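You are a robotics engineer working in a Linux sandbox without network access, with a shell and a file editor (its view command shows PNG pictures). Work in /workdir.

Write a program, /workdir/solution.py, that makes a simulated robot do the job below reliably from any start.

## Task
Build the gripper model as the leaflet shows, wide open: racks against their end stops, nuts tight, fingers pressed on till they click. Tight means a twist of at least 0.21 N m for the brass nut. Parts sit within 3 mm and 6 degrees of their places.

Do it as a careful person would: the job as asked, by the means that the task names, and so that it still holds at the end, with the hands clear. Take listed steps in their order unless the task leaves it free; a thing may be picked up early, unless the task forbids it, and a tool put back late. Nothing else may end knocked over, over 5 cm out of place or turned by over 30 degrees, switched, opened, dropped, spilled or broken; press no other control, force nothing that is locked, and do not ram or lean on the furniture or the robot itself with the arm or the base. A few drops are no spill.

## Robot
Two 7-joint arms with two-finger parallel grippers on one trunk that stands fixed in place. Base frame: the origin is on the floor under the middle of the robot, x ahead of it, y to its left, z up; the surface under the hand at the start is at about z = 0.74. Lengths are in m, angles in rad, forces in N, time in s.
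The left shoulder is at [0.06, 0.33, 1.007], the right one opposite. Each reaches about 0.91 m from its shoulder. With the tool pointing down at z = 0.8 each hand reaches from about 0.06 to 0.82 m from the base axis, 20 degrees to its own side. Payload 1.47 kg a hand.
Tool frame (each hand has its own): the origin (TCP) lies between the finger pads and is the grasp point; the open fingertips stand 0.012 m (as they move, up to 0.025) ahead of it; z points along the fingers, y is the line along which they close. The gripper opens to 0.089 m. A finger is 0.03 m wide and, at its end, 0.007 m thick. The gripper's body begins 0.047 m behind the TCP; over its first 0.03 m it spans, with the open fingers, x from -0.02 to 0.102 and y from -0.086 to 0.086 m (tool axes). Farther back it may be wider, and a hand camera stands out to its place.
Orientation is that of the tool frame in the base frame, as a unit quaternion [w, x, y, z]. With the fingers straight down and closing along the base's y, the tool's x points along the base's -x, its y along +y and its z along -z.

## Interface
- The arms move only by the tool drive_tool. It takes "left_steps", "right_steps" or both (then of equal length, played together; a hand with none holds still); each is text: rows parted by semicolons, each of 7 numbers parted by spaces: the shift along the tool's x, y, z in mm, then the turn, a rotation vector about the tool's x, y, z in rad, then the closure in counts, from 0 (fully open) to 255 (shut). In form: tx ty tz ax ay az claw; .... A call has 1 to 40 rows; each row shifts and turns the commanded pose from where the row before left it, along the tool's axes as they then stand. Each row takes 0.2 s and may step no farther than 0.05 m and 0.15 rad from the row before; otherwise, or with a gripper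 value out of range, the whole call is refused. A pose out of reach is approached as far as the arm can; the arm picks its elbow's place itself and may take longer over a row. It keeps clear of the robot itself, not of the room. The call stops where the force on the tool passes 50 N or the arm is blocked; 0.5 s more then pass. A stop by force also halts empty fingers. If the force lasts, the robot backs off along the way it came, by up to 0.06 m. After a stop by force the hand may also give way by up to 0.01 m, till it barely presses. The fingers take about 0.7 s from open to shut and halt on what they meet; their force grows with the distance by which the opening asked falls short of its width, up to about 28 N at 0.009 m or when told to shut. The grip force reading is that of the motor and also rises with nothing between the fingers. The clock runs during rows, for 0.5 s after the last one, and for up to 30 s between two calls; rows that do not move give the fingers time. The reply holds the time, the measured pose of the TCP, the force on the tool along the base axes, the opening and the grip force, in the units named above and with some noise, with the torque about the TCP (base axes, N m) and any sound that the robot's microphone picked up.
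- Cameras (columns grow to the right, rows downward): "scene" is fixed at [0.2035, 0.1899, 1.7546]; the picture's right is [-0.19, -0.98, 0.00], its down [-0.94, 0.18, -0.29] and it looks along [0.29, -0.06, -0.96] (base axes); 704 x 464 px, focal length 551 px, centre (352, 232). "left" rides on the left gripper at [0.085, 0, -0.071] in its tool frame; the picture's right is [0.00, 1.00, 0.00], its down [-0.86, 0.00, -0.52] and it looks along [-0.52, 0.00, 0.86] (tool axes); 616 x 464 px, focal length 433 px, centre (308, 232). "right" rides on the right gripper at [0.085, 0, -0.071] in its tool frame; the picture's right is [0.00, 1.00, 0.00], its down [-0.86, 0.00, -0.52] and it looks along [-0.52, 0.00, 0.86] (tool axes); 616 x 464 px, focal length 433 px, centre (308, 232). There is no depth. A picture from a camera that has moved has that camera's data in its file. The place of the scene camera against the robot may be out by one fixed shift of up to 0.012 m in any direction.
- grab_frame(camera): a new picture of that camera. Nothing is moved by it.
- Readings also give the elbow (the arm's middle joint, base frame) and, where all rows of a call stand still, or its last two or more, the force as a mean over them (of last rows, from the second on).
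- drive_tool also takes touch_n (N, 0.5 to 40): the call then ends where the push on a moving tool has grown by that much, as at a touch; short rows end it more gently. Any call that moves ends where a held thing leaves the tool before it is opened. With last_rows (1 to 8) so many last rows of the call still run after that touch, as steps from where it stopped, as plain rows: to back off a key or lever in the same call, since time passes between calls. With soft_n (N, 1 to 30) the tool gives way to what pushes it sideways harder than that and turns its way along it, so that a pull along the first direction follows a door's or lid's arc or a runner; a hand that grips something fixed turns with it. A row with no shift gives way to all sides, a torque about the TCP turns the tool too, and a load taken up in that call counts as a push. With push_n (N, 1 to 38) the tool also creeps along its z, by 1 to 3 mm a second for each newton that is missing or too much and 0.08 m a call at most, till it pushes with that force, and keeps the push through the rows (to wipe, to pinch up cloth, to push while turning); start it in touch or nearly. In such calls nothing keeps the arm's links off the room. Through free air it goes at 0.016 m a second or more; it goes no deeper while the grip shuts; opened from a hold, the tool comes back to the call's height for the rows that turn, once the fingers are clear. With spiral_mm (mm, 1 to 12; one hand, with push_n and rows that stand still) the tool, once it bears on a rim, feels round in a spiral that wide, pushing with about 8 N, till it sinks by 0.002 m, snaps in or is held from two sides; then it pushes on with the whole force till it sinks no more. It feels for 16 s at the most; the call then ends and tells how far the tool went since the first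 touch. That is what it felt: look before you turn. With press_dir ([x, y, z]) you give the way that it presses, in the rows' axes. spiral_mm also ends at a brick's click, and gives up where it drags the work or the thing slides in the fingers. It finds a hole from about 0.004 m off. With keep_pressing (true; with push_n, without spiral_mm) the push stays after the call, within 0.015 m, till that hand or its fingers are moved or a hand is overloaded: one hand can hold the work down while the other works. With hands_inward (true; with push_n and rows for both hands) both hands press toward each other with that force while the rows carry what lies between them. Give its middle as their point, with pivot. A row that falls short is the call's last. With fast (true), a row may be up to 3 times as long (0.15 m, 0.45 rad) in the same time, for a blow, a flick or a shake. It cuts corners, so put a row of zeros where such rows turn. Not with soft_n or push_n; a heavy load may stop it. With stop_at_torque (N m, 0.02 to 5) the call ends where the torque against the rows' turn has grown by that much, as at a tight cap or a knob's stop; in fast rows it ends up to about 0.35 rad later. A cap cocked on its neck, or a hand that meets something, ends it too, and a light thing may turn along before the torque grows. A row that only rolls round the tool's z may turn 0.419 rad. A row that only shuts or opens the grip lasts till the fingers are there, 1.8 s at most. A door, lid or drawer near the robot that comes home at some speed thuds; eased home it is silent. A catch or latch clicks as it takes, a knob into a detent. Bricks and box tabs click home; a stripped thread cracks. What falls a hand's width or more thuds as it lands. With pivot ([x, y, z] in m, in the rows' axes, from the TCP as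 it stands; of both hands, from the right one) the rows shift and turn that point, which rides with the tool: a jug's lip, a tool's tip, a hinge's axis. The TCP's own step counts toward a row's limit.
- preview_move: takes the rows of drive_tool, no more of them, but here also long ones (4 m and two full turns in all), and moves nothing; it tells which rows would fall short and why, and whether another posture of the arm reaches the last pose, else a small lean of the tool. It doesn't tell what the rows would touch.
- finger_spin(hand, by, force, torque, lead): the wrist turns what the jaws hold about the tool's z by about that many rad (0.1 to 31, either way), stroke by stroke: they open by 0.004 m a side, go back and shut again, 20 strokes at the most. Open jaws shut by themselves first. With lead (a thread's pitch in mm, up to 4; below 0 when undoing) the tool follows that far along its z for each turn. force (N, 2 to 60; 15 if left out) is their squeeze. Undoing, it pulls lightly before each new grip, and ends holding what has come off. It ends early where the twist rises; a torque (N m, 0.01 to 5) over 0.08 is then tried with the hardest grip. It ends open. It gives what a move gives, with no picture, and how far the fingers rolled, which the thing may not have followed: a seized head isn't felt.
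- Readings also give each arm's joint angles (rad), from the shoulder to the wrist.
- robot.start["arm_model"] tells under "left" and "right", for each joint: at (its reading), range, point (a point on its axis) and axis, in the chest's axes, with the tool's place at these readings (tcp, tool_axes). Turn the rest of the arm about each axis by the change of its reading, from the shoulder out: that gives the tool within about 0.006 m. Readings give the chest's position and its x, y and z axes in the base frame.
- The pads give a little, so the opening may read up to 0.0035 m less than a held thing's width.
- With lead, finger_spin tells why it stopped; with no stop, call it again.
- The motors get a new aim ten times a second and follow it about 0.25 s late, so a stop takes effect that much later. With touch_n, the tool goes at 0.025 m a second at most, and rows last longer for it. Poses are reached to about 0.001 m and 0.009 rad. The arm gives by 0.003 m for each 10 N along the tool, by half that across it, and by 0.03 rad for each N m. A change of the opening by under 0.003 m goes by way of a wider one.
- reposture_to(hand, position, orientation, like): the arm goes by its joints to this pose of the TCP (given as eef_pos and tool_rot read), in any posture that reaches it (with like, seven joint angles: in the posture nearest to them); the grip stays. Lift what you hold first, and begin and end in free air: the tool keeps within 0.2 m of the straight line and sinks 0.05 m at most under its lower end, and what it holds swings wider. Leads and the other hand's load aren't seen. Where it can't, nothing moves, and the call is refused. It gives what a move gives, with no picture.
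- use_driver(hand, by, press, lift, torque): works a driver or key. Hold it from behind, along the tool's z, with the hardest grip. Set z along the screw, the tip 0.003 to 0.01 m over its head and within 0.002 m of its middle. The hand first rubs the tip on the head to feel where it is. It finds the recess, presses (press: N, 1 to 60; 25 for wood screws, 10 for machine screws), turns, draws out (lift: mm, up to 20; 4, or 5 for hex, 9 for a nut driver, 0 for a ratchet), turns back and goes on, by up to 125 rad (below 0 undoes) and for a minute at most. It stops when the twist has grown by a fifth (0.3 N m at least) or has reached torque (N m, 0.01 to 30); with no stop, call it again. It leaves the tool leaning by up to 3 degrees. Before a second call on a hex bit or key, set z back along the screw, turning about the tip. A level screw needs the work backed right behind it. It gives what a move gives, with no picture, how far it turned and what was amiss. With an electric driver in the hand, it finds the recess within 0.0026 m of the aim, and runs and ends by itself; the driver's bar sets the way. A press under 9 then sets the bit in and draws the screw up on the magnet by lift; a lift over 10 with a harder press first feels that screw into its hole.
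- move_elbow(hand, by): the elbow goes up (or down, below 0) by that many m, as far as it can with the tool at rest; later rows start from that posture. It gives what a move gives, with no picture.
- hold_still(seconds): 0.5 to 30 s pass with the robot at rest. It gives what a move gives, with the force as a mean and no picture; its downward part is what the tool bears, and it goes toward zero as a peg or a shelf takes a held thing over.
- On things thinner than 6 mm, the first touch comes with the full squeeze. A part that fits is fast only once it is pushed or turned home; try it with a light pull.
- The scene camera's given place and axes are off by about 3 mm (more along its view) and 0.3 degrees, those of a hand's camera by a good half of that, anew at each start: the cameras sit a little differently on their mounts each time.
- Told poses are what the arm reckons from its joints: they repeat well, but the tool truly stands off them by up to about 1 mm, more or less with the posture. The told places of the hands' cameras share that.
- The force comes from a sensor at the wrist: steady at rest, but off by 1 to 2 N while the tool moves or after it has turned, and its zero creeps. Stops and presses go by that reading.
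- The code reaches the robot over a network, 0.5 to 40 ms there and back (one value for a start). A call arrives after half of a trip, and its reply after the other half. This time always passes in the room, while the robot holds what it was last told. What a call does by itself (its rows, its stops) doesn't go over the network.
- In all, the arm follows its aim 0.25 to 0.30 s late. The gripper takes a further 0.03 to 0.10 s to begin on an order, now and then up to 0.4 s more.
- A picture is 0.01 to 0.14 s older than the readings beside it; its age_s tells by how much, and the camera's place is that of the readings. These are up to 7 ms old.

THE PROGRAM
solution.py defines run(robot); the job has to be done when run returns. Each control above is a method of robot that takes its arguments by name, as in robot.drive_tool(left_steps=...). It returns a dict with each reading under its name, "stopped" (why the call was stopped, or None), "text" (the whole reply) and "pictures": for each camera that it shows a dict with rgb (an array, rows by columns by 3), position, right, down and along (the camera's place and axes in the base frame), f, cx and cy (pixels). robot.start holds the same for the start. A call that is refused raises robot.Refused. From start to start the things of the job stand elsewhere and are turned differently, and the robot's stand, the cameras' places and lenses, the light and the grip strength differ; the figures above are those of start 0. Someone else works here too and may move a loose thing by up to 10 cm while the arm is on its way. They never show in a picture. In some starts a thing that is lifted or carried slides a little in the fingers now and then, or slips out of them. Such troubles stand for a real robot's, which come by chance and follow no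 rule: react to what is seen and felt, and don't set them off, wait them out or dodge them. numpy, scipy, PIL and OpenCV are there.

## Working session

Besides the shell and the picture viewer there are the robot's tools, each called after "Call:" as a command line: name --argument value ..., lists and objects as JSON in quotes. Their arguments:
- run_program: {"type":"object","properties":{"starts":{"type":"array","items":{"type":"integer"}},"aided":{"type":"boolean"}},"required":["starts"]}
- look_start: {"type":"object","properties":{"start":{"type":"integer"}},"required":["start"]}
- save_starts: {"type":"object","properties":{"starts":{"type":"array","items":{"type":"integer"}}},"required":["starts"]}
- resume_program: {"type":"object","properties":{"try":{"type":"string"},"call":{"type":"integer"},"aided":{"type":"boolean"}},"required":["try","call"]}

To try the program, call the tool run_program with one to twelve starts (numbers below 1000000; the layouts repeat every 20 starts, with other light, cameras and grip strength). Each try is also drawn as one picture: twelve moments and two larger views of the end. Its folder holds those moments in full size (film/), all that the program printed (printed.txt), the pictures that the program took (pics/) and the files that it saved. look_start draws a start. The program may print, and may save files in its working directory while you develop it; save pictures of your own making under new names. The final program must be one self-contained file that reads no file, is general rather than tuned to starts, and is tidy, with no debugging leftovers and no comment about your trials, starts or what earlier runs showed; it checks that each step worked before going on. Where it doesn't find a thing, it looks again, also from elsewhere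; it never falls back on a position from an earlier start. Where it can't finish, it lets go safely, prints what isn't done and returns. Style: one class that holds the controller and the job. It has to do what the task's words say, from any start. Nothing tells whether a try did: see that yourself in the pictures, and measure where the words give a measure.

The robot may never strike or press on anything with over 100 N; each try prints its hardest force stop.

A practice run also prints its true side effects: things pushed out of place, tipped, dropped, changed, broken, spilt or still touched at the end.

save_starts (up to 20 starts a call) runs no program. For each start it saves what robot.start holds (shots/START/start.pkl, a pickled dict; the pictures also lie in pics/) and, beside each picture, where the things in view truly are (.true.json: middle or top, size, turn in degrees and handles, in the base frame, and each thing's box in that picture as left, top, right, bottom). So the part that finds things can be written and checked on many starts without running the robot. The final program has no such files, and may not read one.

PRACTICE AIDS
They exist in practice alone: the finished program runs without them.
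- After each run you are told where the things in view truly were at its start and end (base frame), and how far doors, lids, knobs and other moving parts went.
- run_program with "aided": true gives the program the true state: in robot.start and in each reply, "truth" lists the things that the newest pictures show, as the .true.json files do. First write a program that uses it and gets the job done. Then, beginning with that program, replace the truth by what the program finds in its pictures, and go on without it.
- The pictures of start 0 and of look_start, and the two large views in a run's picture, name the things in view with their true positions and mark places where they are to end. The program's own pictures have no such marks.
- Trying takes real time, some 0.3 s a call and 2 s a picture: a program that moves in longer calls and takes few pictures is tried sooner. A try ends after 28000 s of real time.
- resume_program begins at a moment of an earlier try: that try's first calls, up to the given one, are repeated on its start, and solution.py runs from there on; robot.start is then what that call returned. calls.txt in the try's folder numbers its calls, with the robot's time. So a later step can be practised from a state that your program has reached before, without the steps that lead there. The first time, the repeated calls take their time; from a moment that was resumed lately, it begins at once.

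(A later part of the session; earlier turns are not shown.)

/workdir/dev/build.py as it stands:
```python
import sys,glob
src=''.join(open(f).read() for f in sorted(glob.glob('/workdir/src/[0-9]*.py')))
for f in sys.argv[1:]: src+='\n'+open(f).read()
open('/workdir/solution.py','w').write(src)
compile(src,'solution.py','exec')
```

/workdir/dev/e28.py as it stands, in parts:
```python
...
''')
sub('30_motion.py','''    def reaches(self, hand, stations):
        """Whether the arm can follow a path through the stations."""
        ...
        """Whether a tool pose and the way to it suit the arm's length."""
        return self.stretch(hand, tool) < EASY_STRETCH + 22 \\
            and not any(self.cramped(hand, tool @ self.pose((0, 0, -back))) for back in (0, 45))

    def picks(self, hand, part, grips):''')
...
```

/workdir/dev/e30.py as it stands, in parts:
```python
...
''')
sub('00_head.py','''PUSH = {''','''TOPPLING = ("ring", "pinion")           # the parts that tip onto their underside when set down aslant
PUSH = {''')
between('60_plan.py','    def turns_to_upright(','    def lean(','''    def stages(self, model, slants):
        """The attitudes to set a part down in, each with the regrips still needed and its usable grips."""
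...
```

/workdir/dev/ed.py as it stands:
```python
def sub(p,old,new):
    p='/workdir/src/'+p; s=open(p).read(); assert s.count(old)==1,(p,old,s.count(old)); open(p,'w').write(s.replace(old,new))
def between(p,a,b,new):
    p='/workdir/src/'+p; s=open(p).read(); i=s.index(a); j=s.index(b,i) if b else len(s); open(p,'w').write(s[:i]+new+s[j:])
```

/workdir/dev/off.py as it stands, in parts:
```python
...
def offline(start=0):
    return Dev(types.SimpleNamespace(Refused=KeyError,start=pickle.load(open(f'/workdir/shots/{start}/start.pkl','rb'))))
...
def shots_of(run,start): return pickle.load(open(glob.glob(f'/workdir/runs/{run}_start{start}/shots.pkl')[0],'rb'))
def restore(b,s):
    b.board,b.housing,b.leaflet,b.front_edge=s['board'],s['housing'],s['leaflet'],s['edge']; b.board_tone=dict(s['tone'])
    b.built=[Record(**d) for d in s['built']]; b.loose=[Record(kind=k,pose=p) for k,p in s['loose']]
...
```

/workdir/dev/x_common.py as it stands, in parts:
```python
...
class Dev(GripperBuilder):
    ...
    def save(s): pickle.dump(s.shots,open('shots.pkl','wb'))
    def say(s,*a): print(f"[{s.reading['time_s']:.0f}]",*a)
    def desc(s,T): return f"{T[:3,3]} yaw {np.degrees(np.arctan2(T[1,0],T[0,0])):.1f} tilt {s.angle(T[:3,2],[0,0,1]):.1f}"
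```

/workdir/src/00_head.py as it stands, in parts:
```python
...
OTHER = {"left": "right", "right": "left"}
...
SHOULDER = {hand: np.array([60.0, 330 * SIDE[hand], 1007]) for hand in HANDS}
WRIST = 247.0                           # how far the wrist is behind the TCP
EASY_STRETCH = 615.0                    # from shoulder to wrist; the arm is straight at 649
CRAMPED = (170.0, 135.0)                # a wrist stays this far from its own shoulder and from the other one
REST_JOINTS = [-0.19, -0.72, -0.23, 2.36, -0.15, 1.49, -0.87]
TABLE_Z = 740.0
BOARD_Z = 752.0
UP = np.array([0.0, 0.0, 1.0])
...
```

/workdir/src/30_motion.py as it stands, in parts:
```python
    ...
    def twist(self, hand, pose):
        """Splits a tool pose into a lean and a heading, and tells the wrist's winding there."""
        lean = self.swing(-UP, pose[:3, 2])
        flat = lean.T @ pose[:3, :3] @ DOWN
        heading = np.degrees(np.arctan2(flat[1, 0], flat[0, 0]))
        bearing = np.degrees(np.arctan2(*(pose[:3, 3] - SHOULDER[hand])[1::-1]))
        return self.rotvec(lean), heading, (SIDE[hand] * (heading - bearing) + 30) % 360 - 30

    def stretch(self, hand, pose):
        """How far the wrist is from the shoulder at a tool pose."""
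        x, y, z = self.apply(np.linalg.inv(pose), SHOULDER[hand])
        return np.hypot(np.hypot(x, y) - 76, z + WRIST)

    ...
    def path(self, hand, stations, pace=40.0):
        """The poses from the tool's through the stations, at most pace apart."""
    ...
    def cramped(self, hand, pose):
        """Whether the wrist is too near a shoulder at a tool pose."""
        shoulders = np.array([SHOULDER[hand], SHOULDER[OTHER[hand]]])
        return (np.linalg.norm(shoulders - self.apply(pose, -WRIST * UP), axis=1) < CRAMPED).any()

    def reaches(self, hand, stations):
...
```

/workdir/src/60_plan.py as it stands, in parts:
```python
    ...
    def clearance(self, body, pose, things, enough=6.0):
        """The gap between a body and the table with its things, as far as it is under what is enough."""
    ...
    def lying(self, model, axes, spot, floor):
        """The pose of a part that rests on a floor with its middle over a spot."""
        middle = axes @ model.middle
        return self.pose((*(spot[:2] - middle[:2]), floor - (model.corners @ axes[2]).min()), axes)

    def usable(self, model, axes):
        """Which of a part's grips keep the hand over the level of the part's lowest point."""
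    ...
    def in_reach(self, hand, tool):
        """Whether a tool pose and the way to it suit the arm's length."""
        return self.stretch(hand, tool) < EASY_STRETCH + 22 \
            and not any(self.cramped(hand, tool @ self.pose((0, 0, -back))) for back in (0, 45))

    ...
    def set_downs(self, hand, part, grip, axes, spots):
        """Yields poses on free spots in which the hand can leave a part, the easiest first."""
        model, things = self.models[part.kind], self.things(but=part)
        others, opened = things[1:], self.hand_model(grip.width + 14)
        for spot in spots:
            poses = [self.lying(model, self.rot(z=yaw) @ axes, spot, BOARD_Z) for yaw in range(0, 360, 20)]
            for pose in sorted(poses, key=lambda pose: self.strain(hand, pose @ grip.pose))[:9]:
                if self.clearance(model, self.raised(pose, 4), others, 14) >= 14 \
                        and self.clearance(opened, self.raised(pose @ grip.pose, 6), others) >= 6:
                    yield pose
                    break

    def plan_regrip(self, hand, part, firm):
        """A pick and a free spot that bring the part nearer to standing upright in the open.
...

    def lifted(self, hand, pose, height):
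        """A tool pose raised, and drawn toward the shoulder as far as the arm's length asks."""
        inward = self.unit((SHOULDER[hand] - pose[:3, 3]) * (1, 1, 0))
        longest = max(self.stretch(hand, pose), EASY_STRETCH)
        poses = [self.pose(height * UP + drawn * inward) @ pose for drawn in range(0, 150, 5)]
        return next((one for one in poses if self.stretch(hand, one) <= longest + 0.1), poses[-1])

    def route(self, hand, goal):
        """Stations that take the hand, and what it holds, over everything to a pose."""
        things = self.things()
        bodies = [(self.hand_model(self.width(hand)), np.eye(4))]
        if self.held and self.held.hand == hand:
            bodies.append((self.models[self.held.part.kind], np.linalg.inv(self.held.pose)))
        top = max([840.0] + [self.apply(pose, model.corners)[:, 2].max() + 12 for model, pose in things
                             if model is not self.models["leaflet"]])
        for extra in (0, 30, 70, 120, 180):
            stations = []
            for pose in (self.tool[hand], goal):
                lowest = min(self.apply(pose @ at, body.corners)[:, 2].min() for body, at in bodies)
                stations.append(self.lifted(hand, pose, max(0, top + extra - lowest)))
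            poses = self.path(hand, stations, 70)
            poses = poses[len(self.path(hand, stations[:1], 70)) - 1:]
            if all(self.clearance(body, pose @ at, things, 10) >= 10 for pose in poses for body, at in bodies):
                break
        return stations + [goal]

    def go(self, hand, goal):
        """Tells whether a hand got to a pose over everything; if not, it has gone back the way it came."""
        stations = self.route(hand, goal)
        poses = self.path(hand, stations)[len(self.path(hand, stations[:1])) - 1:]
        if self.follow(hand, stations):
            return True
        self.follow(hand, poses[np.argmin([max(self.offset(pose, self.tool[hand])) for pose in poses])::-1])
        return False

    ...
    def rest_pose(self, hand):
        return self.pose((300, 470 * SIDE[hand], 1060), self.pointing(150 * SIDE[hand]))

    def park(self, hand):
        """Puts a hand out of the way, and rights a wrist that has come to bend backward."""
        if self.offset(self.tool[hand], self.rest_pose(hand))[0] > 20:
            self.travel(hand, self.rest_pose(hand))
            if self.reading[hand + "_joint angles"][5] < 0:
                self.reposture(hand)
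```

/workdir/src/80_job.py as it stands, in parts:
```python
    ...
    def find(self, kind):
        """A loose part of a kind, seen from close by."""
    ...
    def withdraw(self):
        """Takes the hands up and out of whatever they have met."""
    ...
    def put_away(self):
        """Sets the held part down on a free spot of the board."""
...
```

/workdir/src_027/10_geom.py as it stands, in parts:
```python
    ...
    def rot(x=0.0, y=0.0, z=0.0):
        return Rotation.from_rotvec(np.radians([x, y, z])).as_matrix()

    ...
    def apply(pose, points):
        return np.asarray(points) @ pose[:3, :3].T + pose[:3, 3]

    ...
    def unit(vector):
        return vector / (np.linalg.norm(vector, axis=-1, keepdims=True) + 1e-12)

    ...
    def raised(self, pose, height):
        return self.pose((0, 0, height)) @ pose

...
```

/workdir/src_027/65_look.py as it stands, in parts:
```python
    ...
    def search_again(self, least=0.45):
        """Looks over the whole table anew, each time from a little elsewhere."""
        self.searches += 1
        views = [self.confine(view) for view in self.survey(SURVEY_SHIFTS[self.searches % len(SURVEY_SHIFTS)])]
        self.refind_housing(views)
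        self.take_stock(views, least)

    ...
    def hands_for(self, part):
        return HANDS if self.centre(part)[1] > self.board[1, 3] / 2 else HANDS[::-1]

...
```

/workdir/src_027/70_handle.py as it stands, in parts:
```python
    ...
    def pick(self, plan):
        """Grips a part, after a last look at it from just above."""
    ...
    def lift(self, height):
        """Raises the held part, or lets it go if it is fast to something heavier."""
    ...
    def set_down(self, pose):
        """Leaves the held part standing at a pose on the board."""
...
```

```bash
cd /workdir; grep -vE "^(left|right)_|^chest|track|measure|hold|slide|hover" runs/028_start43/printed.txt | sed -n '6,75p' | cut -c1-250; echo; tail -3 runs/028_start45/printed.txt | cut -c1-200; grep -E "SHORT" runs/028_start45/printed.txt | cut -c1-200 | tail -4
```

```text
[122] inspect left ring 0.69 0.75 [216.   357.13 739.98] yaw 6.9 tilt 0.0
[134] inspect right pad 0.52 0.68 [228.13 -51.96 750.73] yaw -122.6 tilt 90.0
[147] inspect left pad 0.5 0.68 [223.38  64.7  747.33] yaw -138.1 tilt 90.0
[147] stock [('cover', 0.83), ('bar', 0.77), ('bar', 0.75), ('pinion', 0.72), ('finger', 0.71), ('rack', 0.69), ('nut', 0.68), ('nut', 0.65), ('finger', 0.65), ('rack', 0.63), ('ring', 0.75), ('pad', 0.68), ('pad', 0.68)] missing []
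[160] inspect right pinion 0.72 0.69 [ 303.53 -173.15  752.49] yaw -4.9 tilt 0.0
[160] FLIP right [ 318.09 -133.49  773.02] yaw -77.1 tilt 100.0
[171] pre [0.4 0.2] 0.52
[175] gripped 40.0 of 40.4 off [0.13 0.94 0.43] [0.1 0.3 0. ]
[188] set down [-0.3   0.16  0.22] [-0.1  0.  -0.2]
[220] housing [337.8  75.8 798. ] yaw 89.7 tilt 0.0 0.83 0.5
[240] inspect left ring 0.7 0.74 [216.19 357.19 739.9 ] yaw -4.3 tilt 0.0
[240] stock [('pinion', 0.79), ('bar', 0.78), ('ring', 0.74)] missing []
[246] inspect left ring 0.74 0.74 [216.17 357.17 739.9 ] yaw -8.2 tilt 0.0
[251] regrip left [-6.05 -0.    4.59] 22 16 lean 15 to [430.29 249.33 752.  ] yaw -100.0 tilt 0.0
[258] pre [0.2 0.1] 0.77
[262] gripped 22.1 of 22 off [ 0.62 -0.39 -1.06] [-0.1 -0.1  0.2]
[271] SHORT 9 [430.31 248.47 788.04] yaw -100.0 tilt 165.0 [433.5 247.2 796.3] yaw -99.8 tilt 164.9 [-0.284, 0.08, 0.593, 2.525, -0.534, 0.637, -0.991] 312 time_s: 270.9
[272] SHORT 9 [430.31 248.47 788.04] yaw -100.0 tilt 165.0 [433.5 247.2 795.9] yaw -99.7 tilt 165.2 [-0.288, 0.08, 0.593, 2.529, -0.531, 0.628, -0.995] 311 time_s: 271.9
[301] housing [337.58  76.03 798.  ] yaw 90.1 tilt 0.0 0.82 0.54
[301] stock [('bar', 0.82), ('pinion', 0.82)] missing []
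[316] set down [0.47 0.06 0.68] [-0.1  0.   0.4]
[327] inspect left ring 0.74 0.69 [431.11 249.79 752.36] yaw -90.0 tilt 0.0
[327] direct left [0.  0.  1.5] 22 16 lean 0 to [338.29  75.85 797.91] yaw -120.4 tilt 0.1
[334] pre [0.1 0.9] 0.86
[337] gripped 22.1 of 22 off [ 0.15 -0.16  1.05] [-0.2  0.   0.1]
[349] sink 8 [-0.19  0.3   0.33] [0.2 0.3 0.3] [-0.03, 0.0, 0.0] ['stops so far: 1, the hardest at 53 N']
The ring is in its place.
[363] inspect right pinion 0.82 0.79 [ 288.94 -119.97  768.42] yaw -59.8 tilt 180.0
[369] regrip right [ 5.81 -1.56  1.53] 40.4 16 lean 45 to [ 399.4  -218.15  771.13] yaw 118.1 tilt 70.0
[376] pre [0.2 0.2] 0.55
[380] gripped 40.3 of 40.4 off [-0.16 -0.27  0.25] [ 0.1 -0.1  0.1]
[389] SHORT 14 [ 396.04 -236.    782.42] yaw 77.9 tilt 115.1 [ 394.5 -230.4  795.1] yaw 76.8 tilt 115.2 [1.391, -1.114, -1.943, 2.712, 0.016, 0.456, -1.936] 265 time_s: 389.4
Trying again: the right hand fell short of its goal.
[422] housing [337.72  75.84 798.  ] yaw 90.0 tilt 0.0 0.79 0.53
[422] stock [('bar', 0.77)] missing []
Trying again: the right hand fell short of its goal.
[466] housing [337.6   75.84 798.  ] yaw 90.0 tilt 0.0 0.75 0.51
[466] stock [('bar', 0.78)] missing []
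[510] housing [336.27  74.73 798.  ] yaw 88.1 tilt 0.0 0.75 0.3
[510] stock [('bar', 0.79)] missing []
[522] set down [ 0.15 -0.15  8.27] [ 0.  -0.6  1. ]
[533] inspect right pinion 0.79 0.79 [ 417.46 -215.51  769.76] yaw -73.0 tilt 147.0
[533] regrip right [4.18 1.12 6.5 ] 40.4 16 lean 28 to [ 426.94 -217.22  771.59] yaw 60.0 tilt 70.0
[539] pre [0.6 0.7] 0.57
[543] gripped 40.3 of 40.4 off [-0.03 -0.66  0.03] [-0.4  0.1  0.2]
[554] set down [ 0.21  0.24 -0.09] [0.1 0.2 0.5]
[565] inspect right pinion 0.79 0.68 [ 420.19 -227.15  752.44] yaw 0.9 tilt 0.0
[565] direct right [0.  0.  1.5] 40.4 16 lean 0 to [337.95  75.41 805.93] yaw 88.9 tilt 0.3
[572] pre [0.2 0.1] 0.56
[576] gripped 40.3 of 40.4 off [ 0.3  -1.28 -0.38] [-0.3  0.1  0.2]
[610] housing [337.8  76.1 798. ] yaw 90.1 tilt 0.0 0.77 0.53
[610] stock [('bar', 0.81), ('pinion', 0.73)] missing []
[623] inspect right pinion 0.73 0.7 [ 315.94 -159.16  752.45] yaw 18.4 tilt 0.0
[623] direct right [0.  0.  1.5] 40.4 16 lean 0 to [337.95  75.41 805.93] yaw 88.9 tilt 0.3
[628] pre [0.1 0.1] 0.55
[632] gripped 40.3 of 40.4 off [-0.11 -0.22 -0.14] [0.1 0.  0.1]
[644] sink 8 [-0.    0.57  0.76] [-0.3 -0.4  0.8] [0.01, -0.03, -0.01] ['stops so far: 2, the hardest at 55 N']
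The pinion is in its place.
[656] inspect right bar 0.81 0.84 [ 548.7  -231.43  752.95] yaw 3.5 tilt 0.0
[656] direct right [0.  0.  5.5] 20 16 lean 0 to [295.25  75.99 797.59] yaw 90.3 tilt 0.1
[660] pre [0.1 0. ] 0.89
[663] gripped 19.8 of 20 off [ 0.01 -0.17  0.05] [0.2 0.1 0.2]
[677] sink 8 [0.2  0.06 0.66] [0.2 0.2 0.4] [-0.03, 0.04, 0.01] ['stops so far: 2, the hardest at 55 N']
The bar is in its place.
The pinion is in its place.
The gripper model is built.

left_grasp_force: 0.1
left_joint angles: [-0.799, -0.7, 0.187, 2.367, 0.122, 1.47, -1.19]
left_elbow: [-0.0371, 0.2
[158] SHORT 332 [ 300. -470. 1060.] yaw 30.0 tilt 180.0 [ 278.5 -200.3  867. ] yaw -12.7 tilt 120.3 [1.574, -0.682, -0.244, 3.163, -1.311, 1.297, 2.47] 103 time_s: 158.2
[160] SHORT 332 [ 300. -470. 1060.] yaw 30.0 tilt 180.0 [ 279.1 -200.9  867.2] yaw -11.8 tilt 120.6 [1.688, -0.724, -0.377, 3.164, -1.358, 1.374, 2.466] 102 time_s: 160.2
[162] SHORT 330 [ 300. -470. 1060.] yaw 30.0 tilt 180.0 [ 279.4 -201.8  868. ] yaw -11.4 tilt 120.8 [1.763, -0.754, -0.463, 3.159, -1.375, 1.435, 2.463] 102 time_s: 162.1
```

View /workdir/runs/028_start43/film.png

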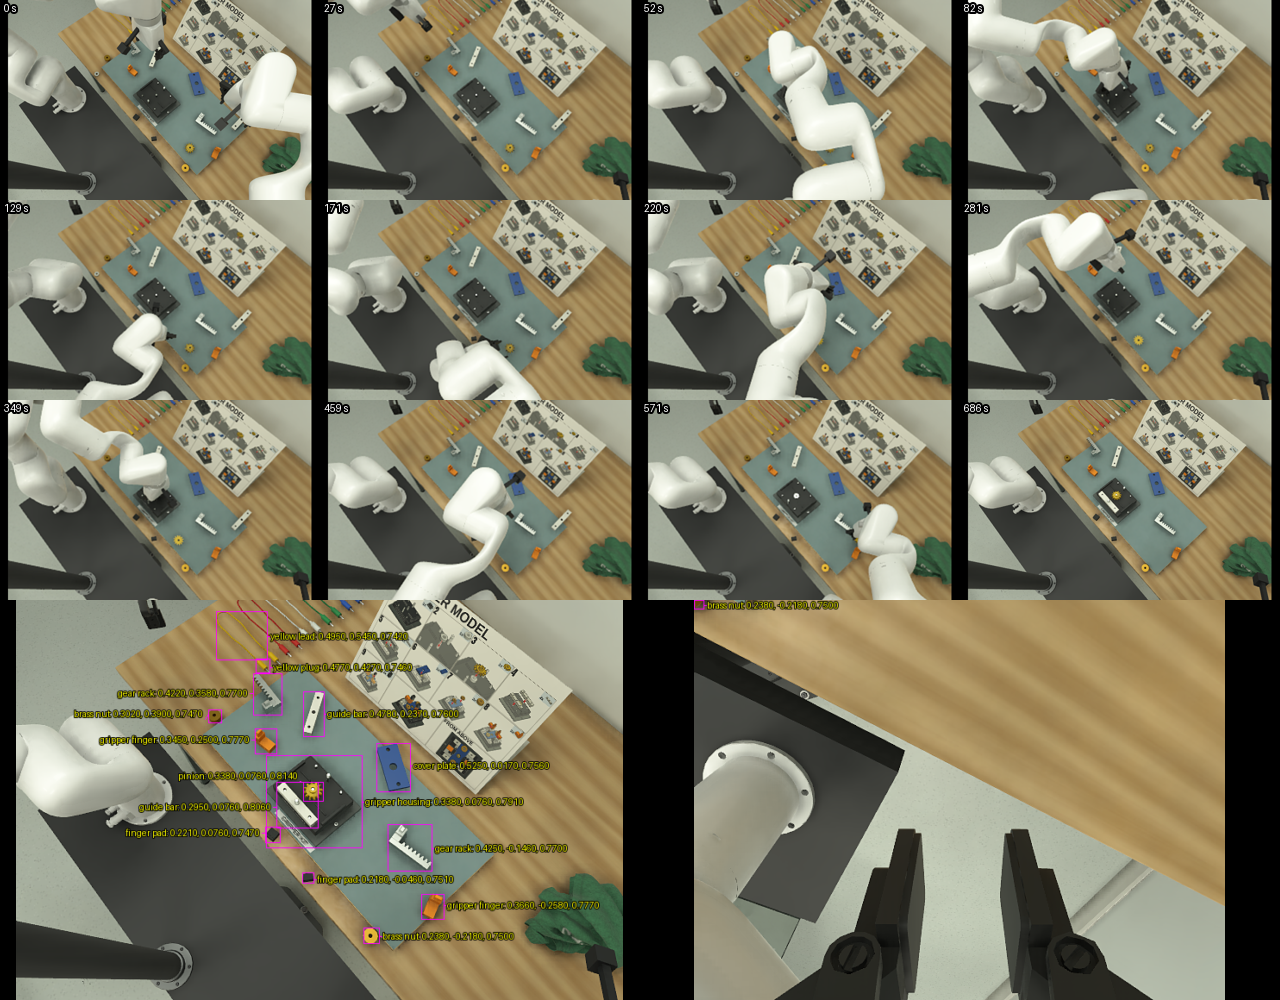

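```bash
cd /workdir/dev; cat > e31.py <<'EOF'
from ed import sub,between
between('60_plan.py','    def lifted(','    def route(','''    def lifted(self, hand, pose, height):
        """A tool pose raised, and shifted toward the shoulder or away from it as far as the arm's length asks."""
        outward = self.unit((self.apply(pose, -WRIST * UP) - SHOULDER[hand]) * (1, 1, 0))
        longest = max(self.stretch(hand, pose), EASY_STRETCH) + 0.1
        poses = [self.pose(height * UP + shift * outward) @ pose for shift in sorted(range(-145, 150, 5), key=abs)]
        suited = (one for one in poses if self.stretch(hand, one) <= longest and not self.cramped(hand, one))
        return next(suited, None) if False else next(suited, min(poses, key=lambda one: self.stretch(hand, one)))

    def crossing(self, hand, stations, pace):
        """The poses of a path from its first station on."""
        return self.path(hand, stations, pace)[len(self.path(hand, stations[:1], pace)) - 1:]

'''.replace('next(suited, None) if False else ',''))
sub('60_plan.py','''            poses = self.path(hand, stations, 70)
            poses = poses[len(self.path(hand, stations[:1], 70)) - 1:]
            if all(self.clearance(body, pose @ at, things, 10) >= 10 for pose in poses for body, at in bodies):
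                break
''','''            stations[1:1] = [self.lifted(hand, pose, 0) for pose in self.crossing(hand, stations, 70)
                             if self.cramped(hand, pose)]
            if all(self.clearance(body, pose @ at, things, 10) >= 10
                   for pose in self.crossing(hand, stations, 70) for body, at in bodies):
                break
''')
sub('60_plan.py','"""Stations that take the hand, and what it holds, over everything to a pose."""','"""Stations that take the hand, and what it holds, over everything and round the shoulders to a pose."""')
sub('60_plan.py','''        poses = self.path(hand, stations)[len(self.path(hand, stations[:1])) - 1:]
''','''        poses = self.crossing(hand, stations, 40)
''')
sub('60_plan.py','''        return self.stretch(hand, tool) < EASY_STRETCH + 22 \\
            and not any(self.cramped(hand, tool @ self.pose((0, 0, -back))) for back in (0, 45))
''','''        before = tool @ self.pose((0, 0, -45))
        return self.stretch(hand, tool) < EASY_STRETCH + 22 \\
            and not any(self.cramped(hand, pose) for pose in (tool, before, self.raised(before, 70)))
''')
sub('60_plan.py','''            poses = [self.lying(model, self.rot(z=yaw) @ axes, spot, BOARD_Z) for yaw in range(0, 360, 20)]
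''','''            poses = [self.lying(model, self.rot(z=yaw) @ axes, spot, BOARD_Z) for yaw in range(0, 360, 20)]
            poses = [pose for pose in poses if self.in_reach(hand, pose @ grip.pose)]
''')
EOF
python3 e31.py; cat > p9.py <<'EOF'
from p1 import *
S=shots_of('028',45); s=S[-1]; b=offline(5); restore(b,s)
h='right'; b.tool[h]=s['tool']@b.pose((0,0,-45)); b.reading['right_joint angles']=[1.574,-0.682,-0.244,3.163,-1.311,1.297,2.47]; b.reading['right_width']=.032
t0=time.time(); st=b.route(h,b.rest_pose(h)); print(time.time()-t0)
for p in [b.tool[h]]+st: print(b.desc(p),round(b.stretch(h,p)),b.cramped(h,p))
print([round(b.stretch(h,p)) for p in b.path(h,st)])
print([round(b.twist(h,p)[2]) for p in b.path(h,st)])
EOF
python3 p9.py; (timeout 500 python3 p1.py 0 1 2 3 4 5 6 7 8 9 > /tmp/p1a.txt 2>&1 &) ; timeout 500 python3 p1.py 10 11 12 13 14 15 16 17 18 19 > /tmp/p1b.txt 2>&1; sleep 15; cat /tmp/p1a.txt /tmp/p1b.txt | grep -oE "^[0-9]+ |[a-z]+:[^ ]*(--|!|t\b|[lr][0-9])[^ ]*" | tr '\n' ' '
```

```text
0.00926661491394043
[ 278.85 -199.    831.68] yaw -12.5 tilt 120.0 111 False
[ 278.85 -199.    865.91] yaw -12.5 tilt 120.0 106 False
[ 290.87 -215.39  898.26] yaw -1.6 tilt 130.0 97 False
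[ 302.89 -270.99  930.61] yaw 5.6 tilt 140.0 101 False
[ 300. -470. 1060.] yaw 30.0 tilt 180.0 362 False
[ 300. -470. 1060.] yaw 30.0 tilt 180.0 362 False
[111, 106, 97, 97, 92, 101, 124, 156, 194, 234, 276, 319, 362, 362]
[224, 224, 218, 212, 202, 192, 182, 171, 160, 149, 139, 129, 120, 120]
0  bar:l2 pad:l!3 1  pinion:r12 nut:l5 finger:l4 pad:l3 pad:r4 2  pad:l4 3  nut:r5 pad:r3 pad:r4 4  pinion:r!10 5  6  pad:l3t pad:l!5 7  8  bar:L!9 pad:l3 pad:l3 10  pad:r4 11  bar:R!9/R!9/R7t pad:l4 12  pad:r3 13  finger:l4 pad:l3 pad:r4 14  pad:r4/r5/r5 15  pad:r!5 16  finger:r4 pad:l4 pad:r!3 17  nut:L7/l5/L7 pad:r6t/r6/r6 18  bar:l3t/l6/l5 pad:l3 19  nut:r5 
```

```bash
cd /workdir/dev; cat > e32.py <<'EOF'
from ed import sub,between
sub('00_head.py','''CRAMPED = (170.0, 135.0)                # a wrist stays this far from its own shoulder and from the other one
''','''CRAMPED = (135.0, 170.0, 135.0)         # least stretch, and least distance of a wrist from its own and the other shoulder
'''.replace('least stretch, and least distance of a wrist from its own and the other shoulder','least stretch and wrist distances from its own and the other shoulder'))
sub('30_motion.py','''        shoulders = np.array([SHOULDER[hand], SHOULDER[OTHER[hand]]])
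        return (np.linalg.norm(shoulders - self.apply(pose, -WRIST * UP), axis=1) < CRAMPED).any()
''','''        wrist = self.apply(pose, -WRIST * UP)
        own, other = (np.linalg.norm(wrist - SHOULDER[one]) for one in (hand, OTHER[hand]))
        return np.less((self.stretch(hand, pose), own, other), CRAMPED).any()
''')
EOF
python3 e32.py; python3 p9.py; (timeout 500 python3 p1.py 0 1 2 3 4 5 6 7 8 9 > /tmp/p1a.txt 2>&1 &) ; timeout 500 python3 p1.py 10 11 12 13 14 15 16 17 18 19 > /tmp/p1b.txt 2>&1; sleep 45; cat /tmp/p1a.txt /tmp/p1b.txt | grep -oE "^[0-9]+ |[a-z]+:[^ ]*(--|!|t\b|[lr][0-9])[^ ]*" | tr '\n' ' '; tail -1 /tmp/p1a.txt
```

```text
0.010572671890258789
[ 278.85 -199.    831.68] yaw -12.5 tilt 120.0 111 True
[ 280.6  -169.05  865.91] yaw -12.5 tilt 120.0 136 False
[ 295.03 -175.63  898.26] yaw -1.6 tilt 130.0 135 False
[ 320.   -225.32  930.61] yaw 5.6 tilt 140.0 135 False
[ 300. -470. 1060.] yaw 30.0 tilt 180.0 362 False
[ 300. -470. 1060.] yaw 30.0 tilt 180.0 362 False
[111, 122, 136, 132, 135, 129, 135, 145, 168, 199, 236, 277, 319, 362, 362]
[224, 226, 229, 224, 219, 210, 201, 190, 178, 166, 154, 142, 131, 120, 120]
0  bar:l2 pad:l!3 1  pinion:r12 nut:l5 finger:l4 pad:l3 pad:r4 2  pad:l4 3  nut:r5 pad:r3 pad:r4 4  pinion:r!10 5  6  pad:l3t pad:l!3 7  8  bar:L!9 pad:l3 pad:l3 9  nut:r5 pad:r3 10  pad:r4 11  bar:R!9/R!9/R7t pad:l4 12  pad:r3 13  finger:l4 pad:l3 pad:r4 14  pad:r4/r5/r5 15  pad:r!5 16  finger:r4 pad:l4 pad:r!3 17  nut:L7/l5/L7 pad:r6t/r6/r6 18  bar:l3t/l6/l5 pad:l3 19  nut:r5 9 ring:L9/L8/L8 pinion:R6/R6/R8 bar:L3 bar:R3 rack:L5 rack:R5 cover:L4/L4/L3 nut:L4 nut:r5 finger:L3 finger:R3 pad:R3 pad:r3 22
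```

```bash
cd /workdir; cat dev/x_drop.py dev/x_cfg.py
```

```text
class Dropper(Dev):
    """dev only: lets parts go on purpose, to exercise the recovery"""
    def travel(s,hand,goal):
        if s.held and s.held.hand==hand and not getattr(s.held,'tested',0):
            s.held.tested=1
            if s.rng.random()<s.p:
                poses=s.path(hand,s.route(hand,goal)); k=s.rng.integers(2,len(poses))
                s.drive(hand,poses[:k+1]); s.set_opening(hand,s.held.width+10); s.stay(hand,3); s.set_opening(hand,0)
                s.say('INJECT drop',s.held.part.kind,k,len(poses),s.apply(np.linalg.inv(s.housing),s.tool[hand][:3,3]).round())
                raise RuntimeError('injected drop')
        super().travel(hand,goal)
    def screw_on(s,hand,goal):
        if s.rng.random()<s.p:
            s.take(s.robot.finger_spin(hand=hand,by=float(s.rng.uniform(2,20)),lead=PITCH,torque=TIGHT)); s.say('INJECT nut lost')
            s.let_go(hand,s.held.width+RELEASE); raise RuntimeError('injected nut loss')
        super().screw_on(hand,goal)
def run(robot):
    b=Dropper(robot)
    h=[t for t in robot.start['truth'] if t['name']=='gripper housing'][0]['centre']
    b.rng=np.random.default_rng(int(h[0]*1000)+SEED); b.p=0 if any(abs(h[0]-x)<.002 and abs(h[1]-y)<.002 for x,y in PLAIN) else P
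    print('injection',b.p)
    try: b.run()
    finally: b.save()
SEED=0; P=0.3; PLAIN=[(0.448,0.094),(0.438,0.138)]
```

```bash
cd /workdir; cat > dev/x_flip.py <<'EOF'
class Flip(Dropper):
    def set_up(s):
        super().set_up()
        if not s.flip: return
        m=s.models['pinion']; keep=m.stages; p,s.p=s.p,0
        m.stages=[(0,a,s.usable(m,a)) for a in [s.rot(y=100)@s.rot(z=y) for y in range(0,360,15)]]
        for _ in range(3):
            try:
                part=s.find('pinion')
                for h in s.hands_for(part):
                    s.park(OTHER[h]); plan=s.plan_regrip(h,part,False)
                    if plan: break
                if plan:
                    s.say('FLIP',plan.hand,s.desc(plan.goal)); s.pick(plan); s.lift(20); s.set_down(plan.goal)
                else: s.say('no flip plan')
                break
            except RuntimeError as e:
                s.say('flip trouble',e); s.withdraw(); s.search_again()
                if s.held: s.put_away()
        m.stages=keep; s.p=p
        s.search_again()
def run(robot):
    b=Flip(robot)
    h=[t for t in robot.start['truth'] if t['name']=='gripper housing'][0]['centre']
    near=lambda L: any(abs(h[0]-x)<.002 and abs(h[1]-y)<.002 for x,y in L)
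    b.rng=np.random.default_rng(int(h[0]*1000)+7); b.flip=near([(0.307,-0.022)]); b.p=0.25 if near([(0.485,0.048),(0.475,0.05)]) else 0
    try: b.run()
    finally: b.save()
EOF
python3 dev/build.py dev/x_common.py dev/x_drop.py dev/x_flip.py; rm -rf src_029; cp -r src src_029
```

```text
(no output)
```

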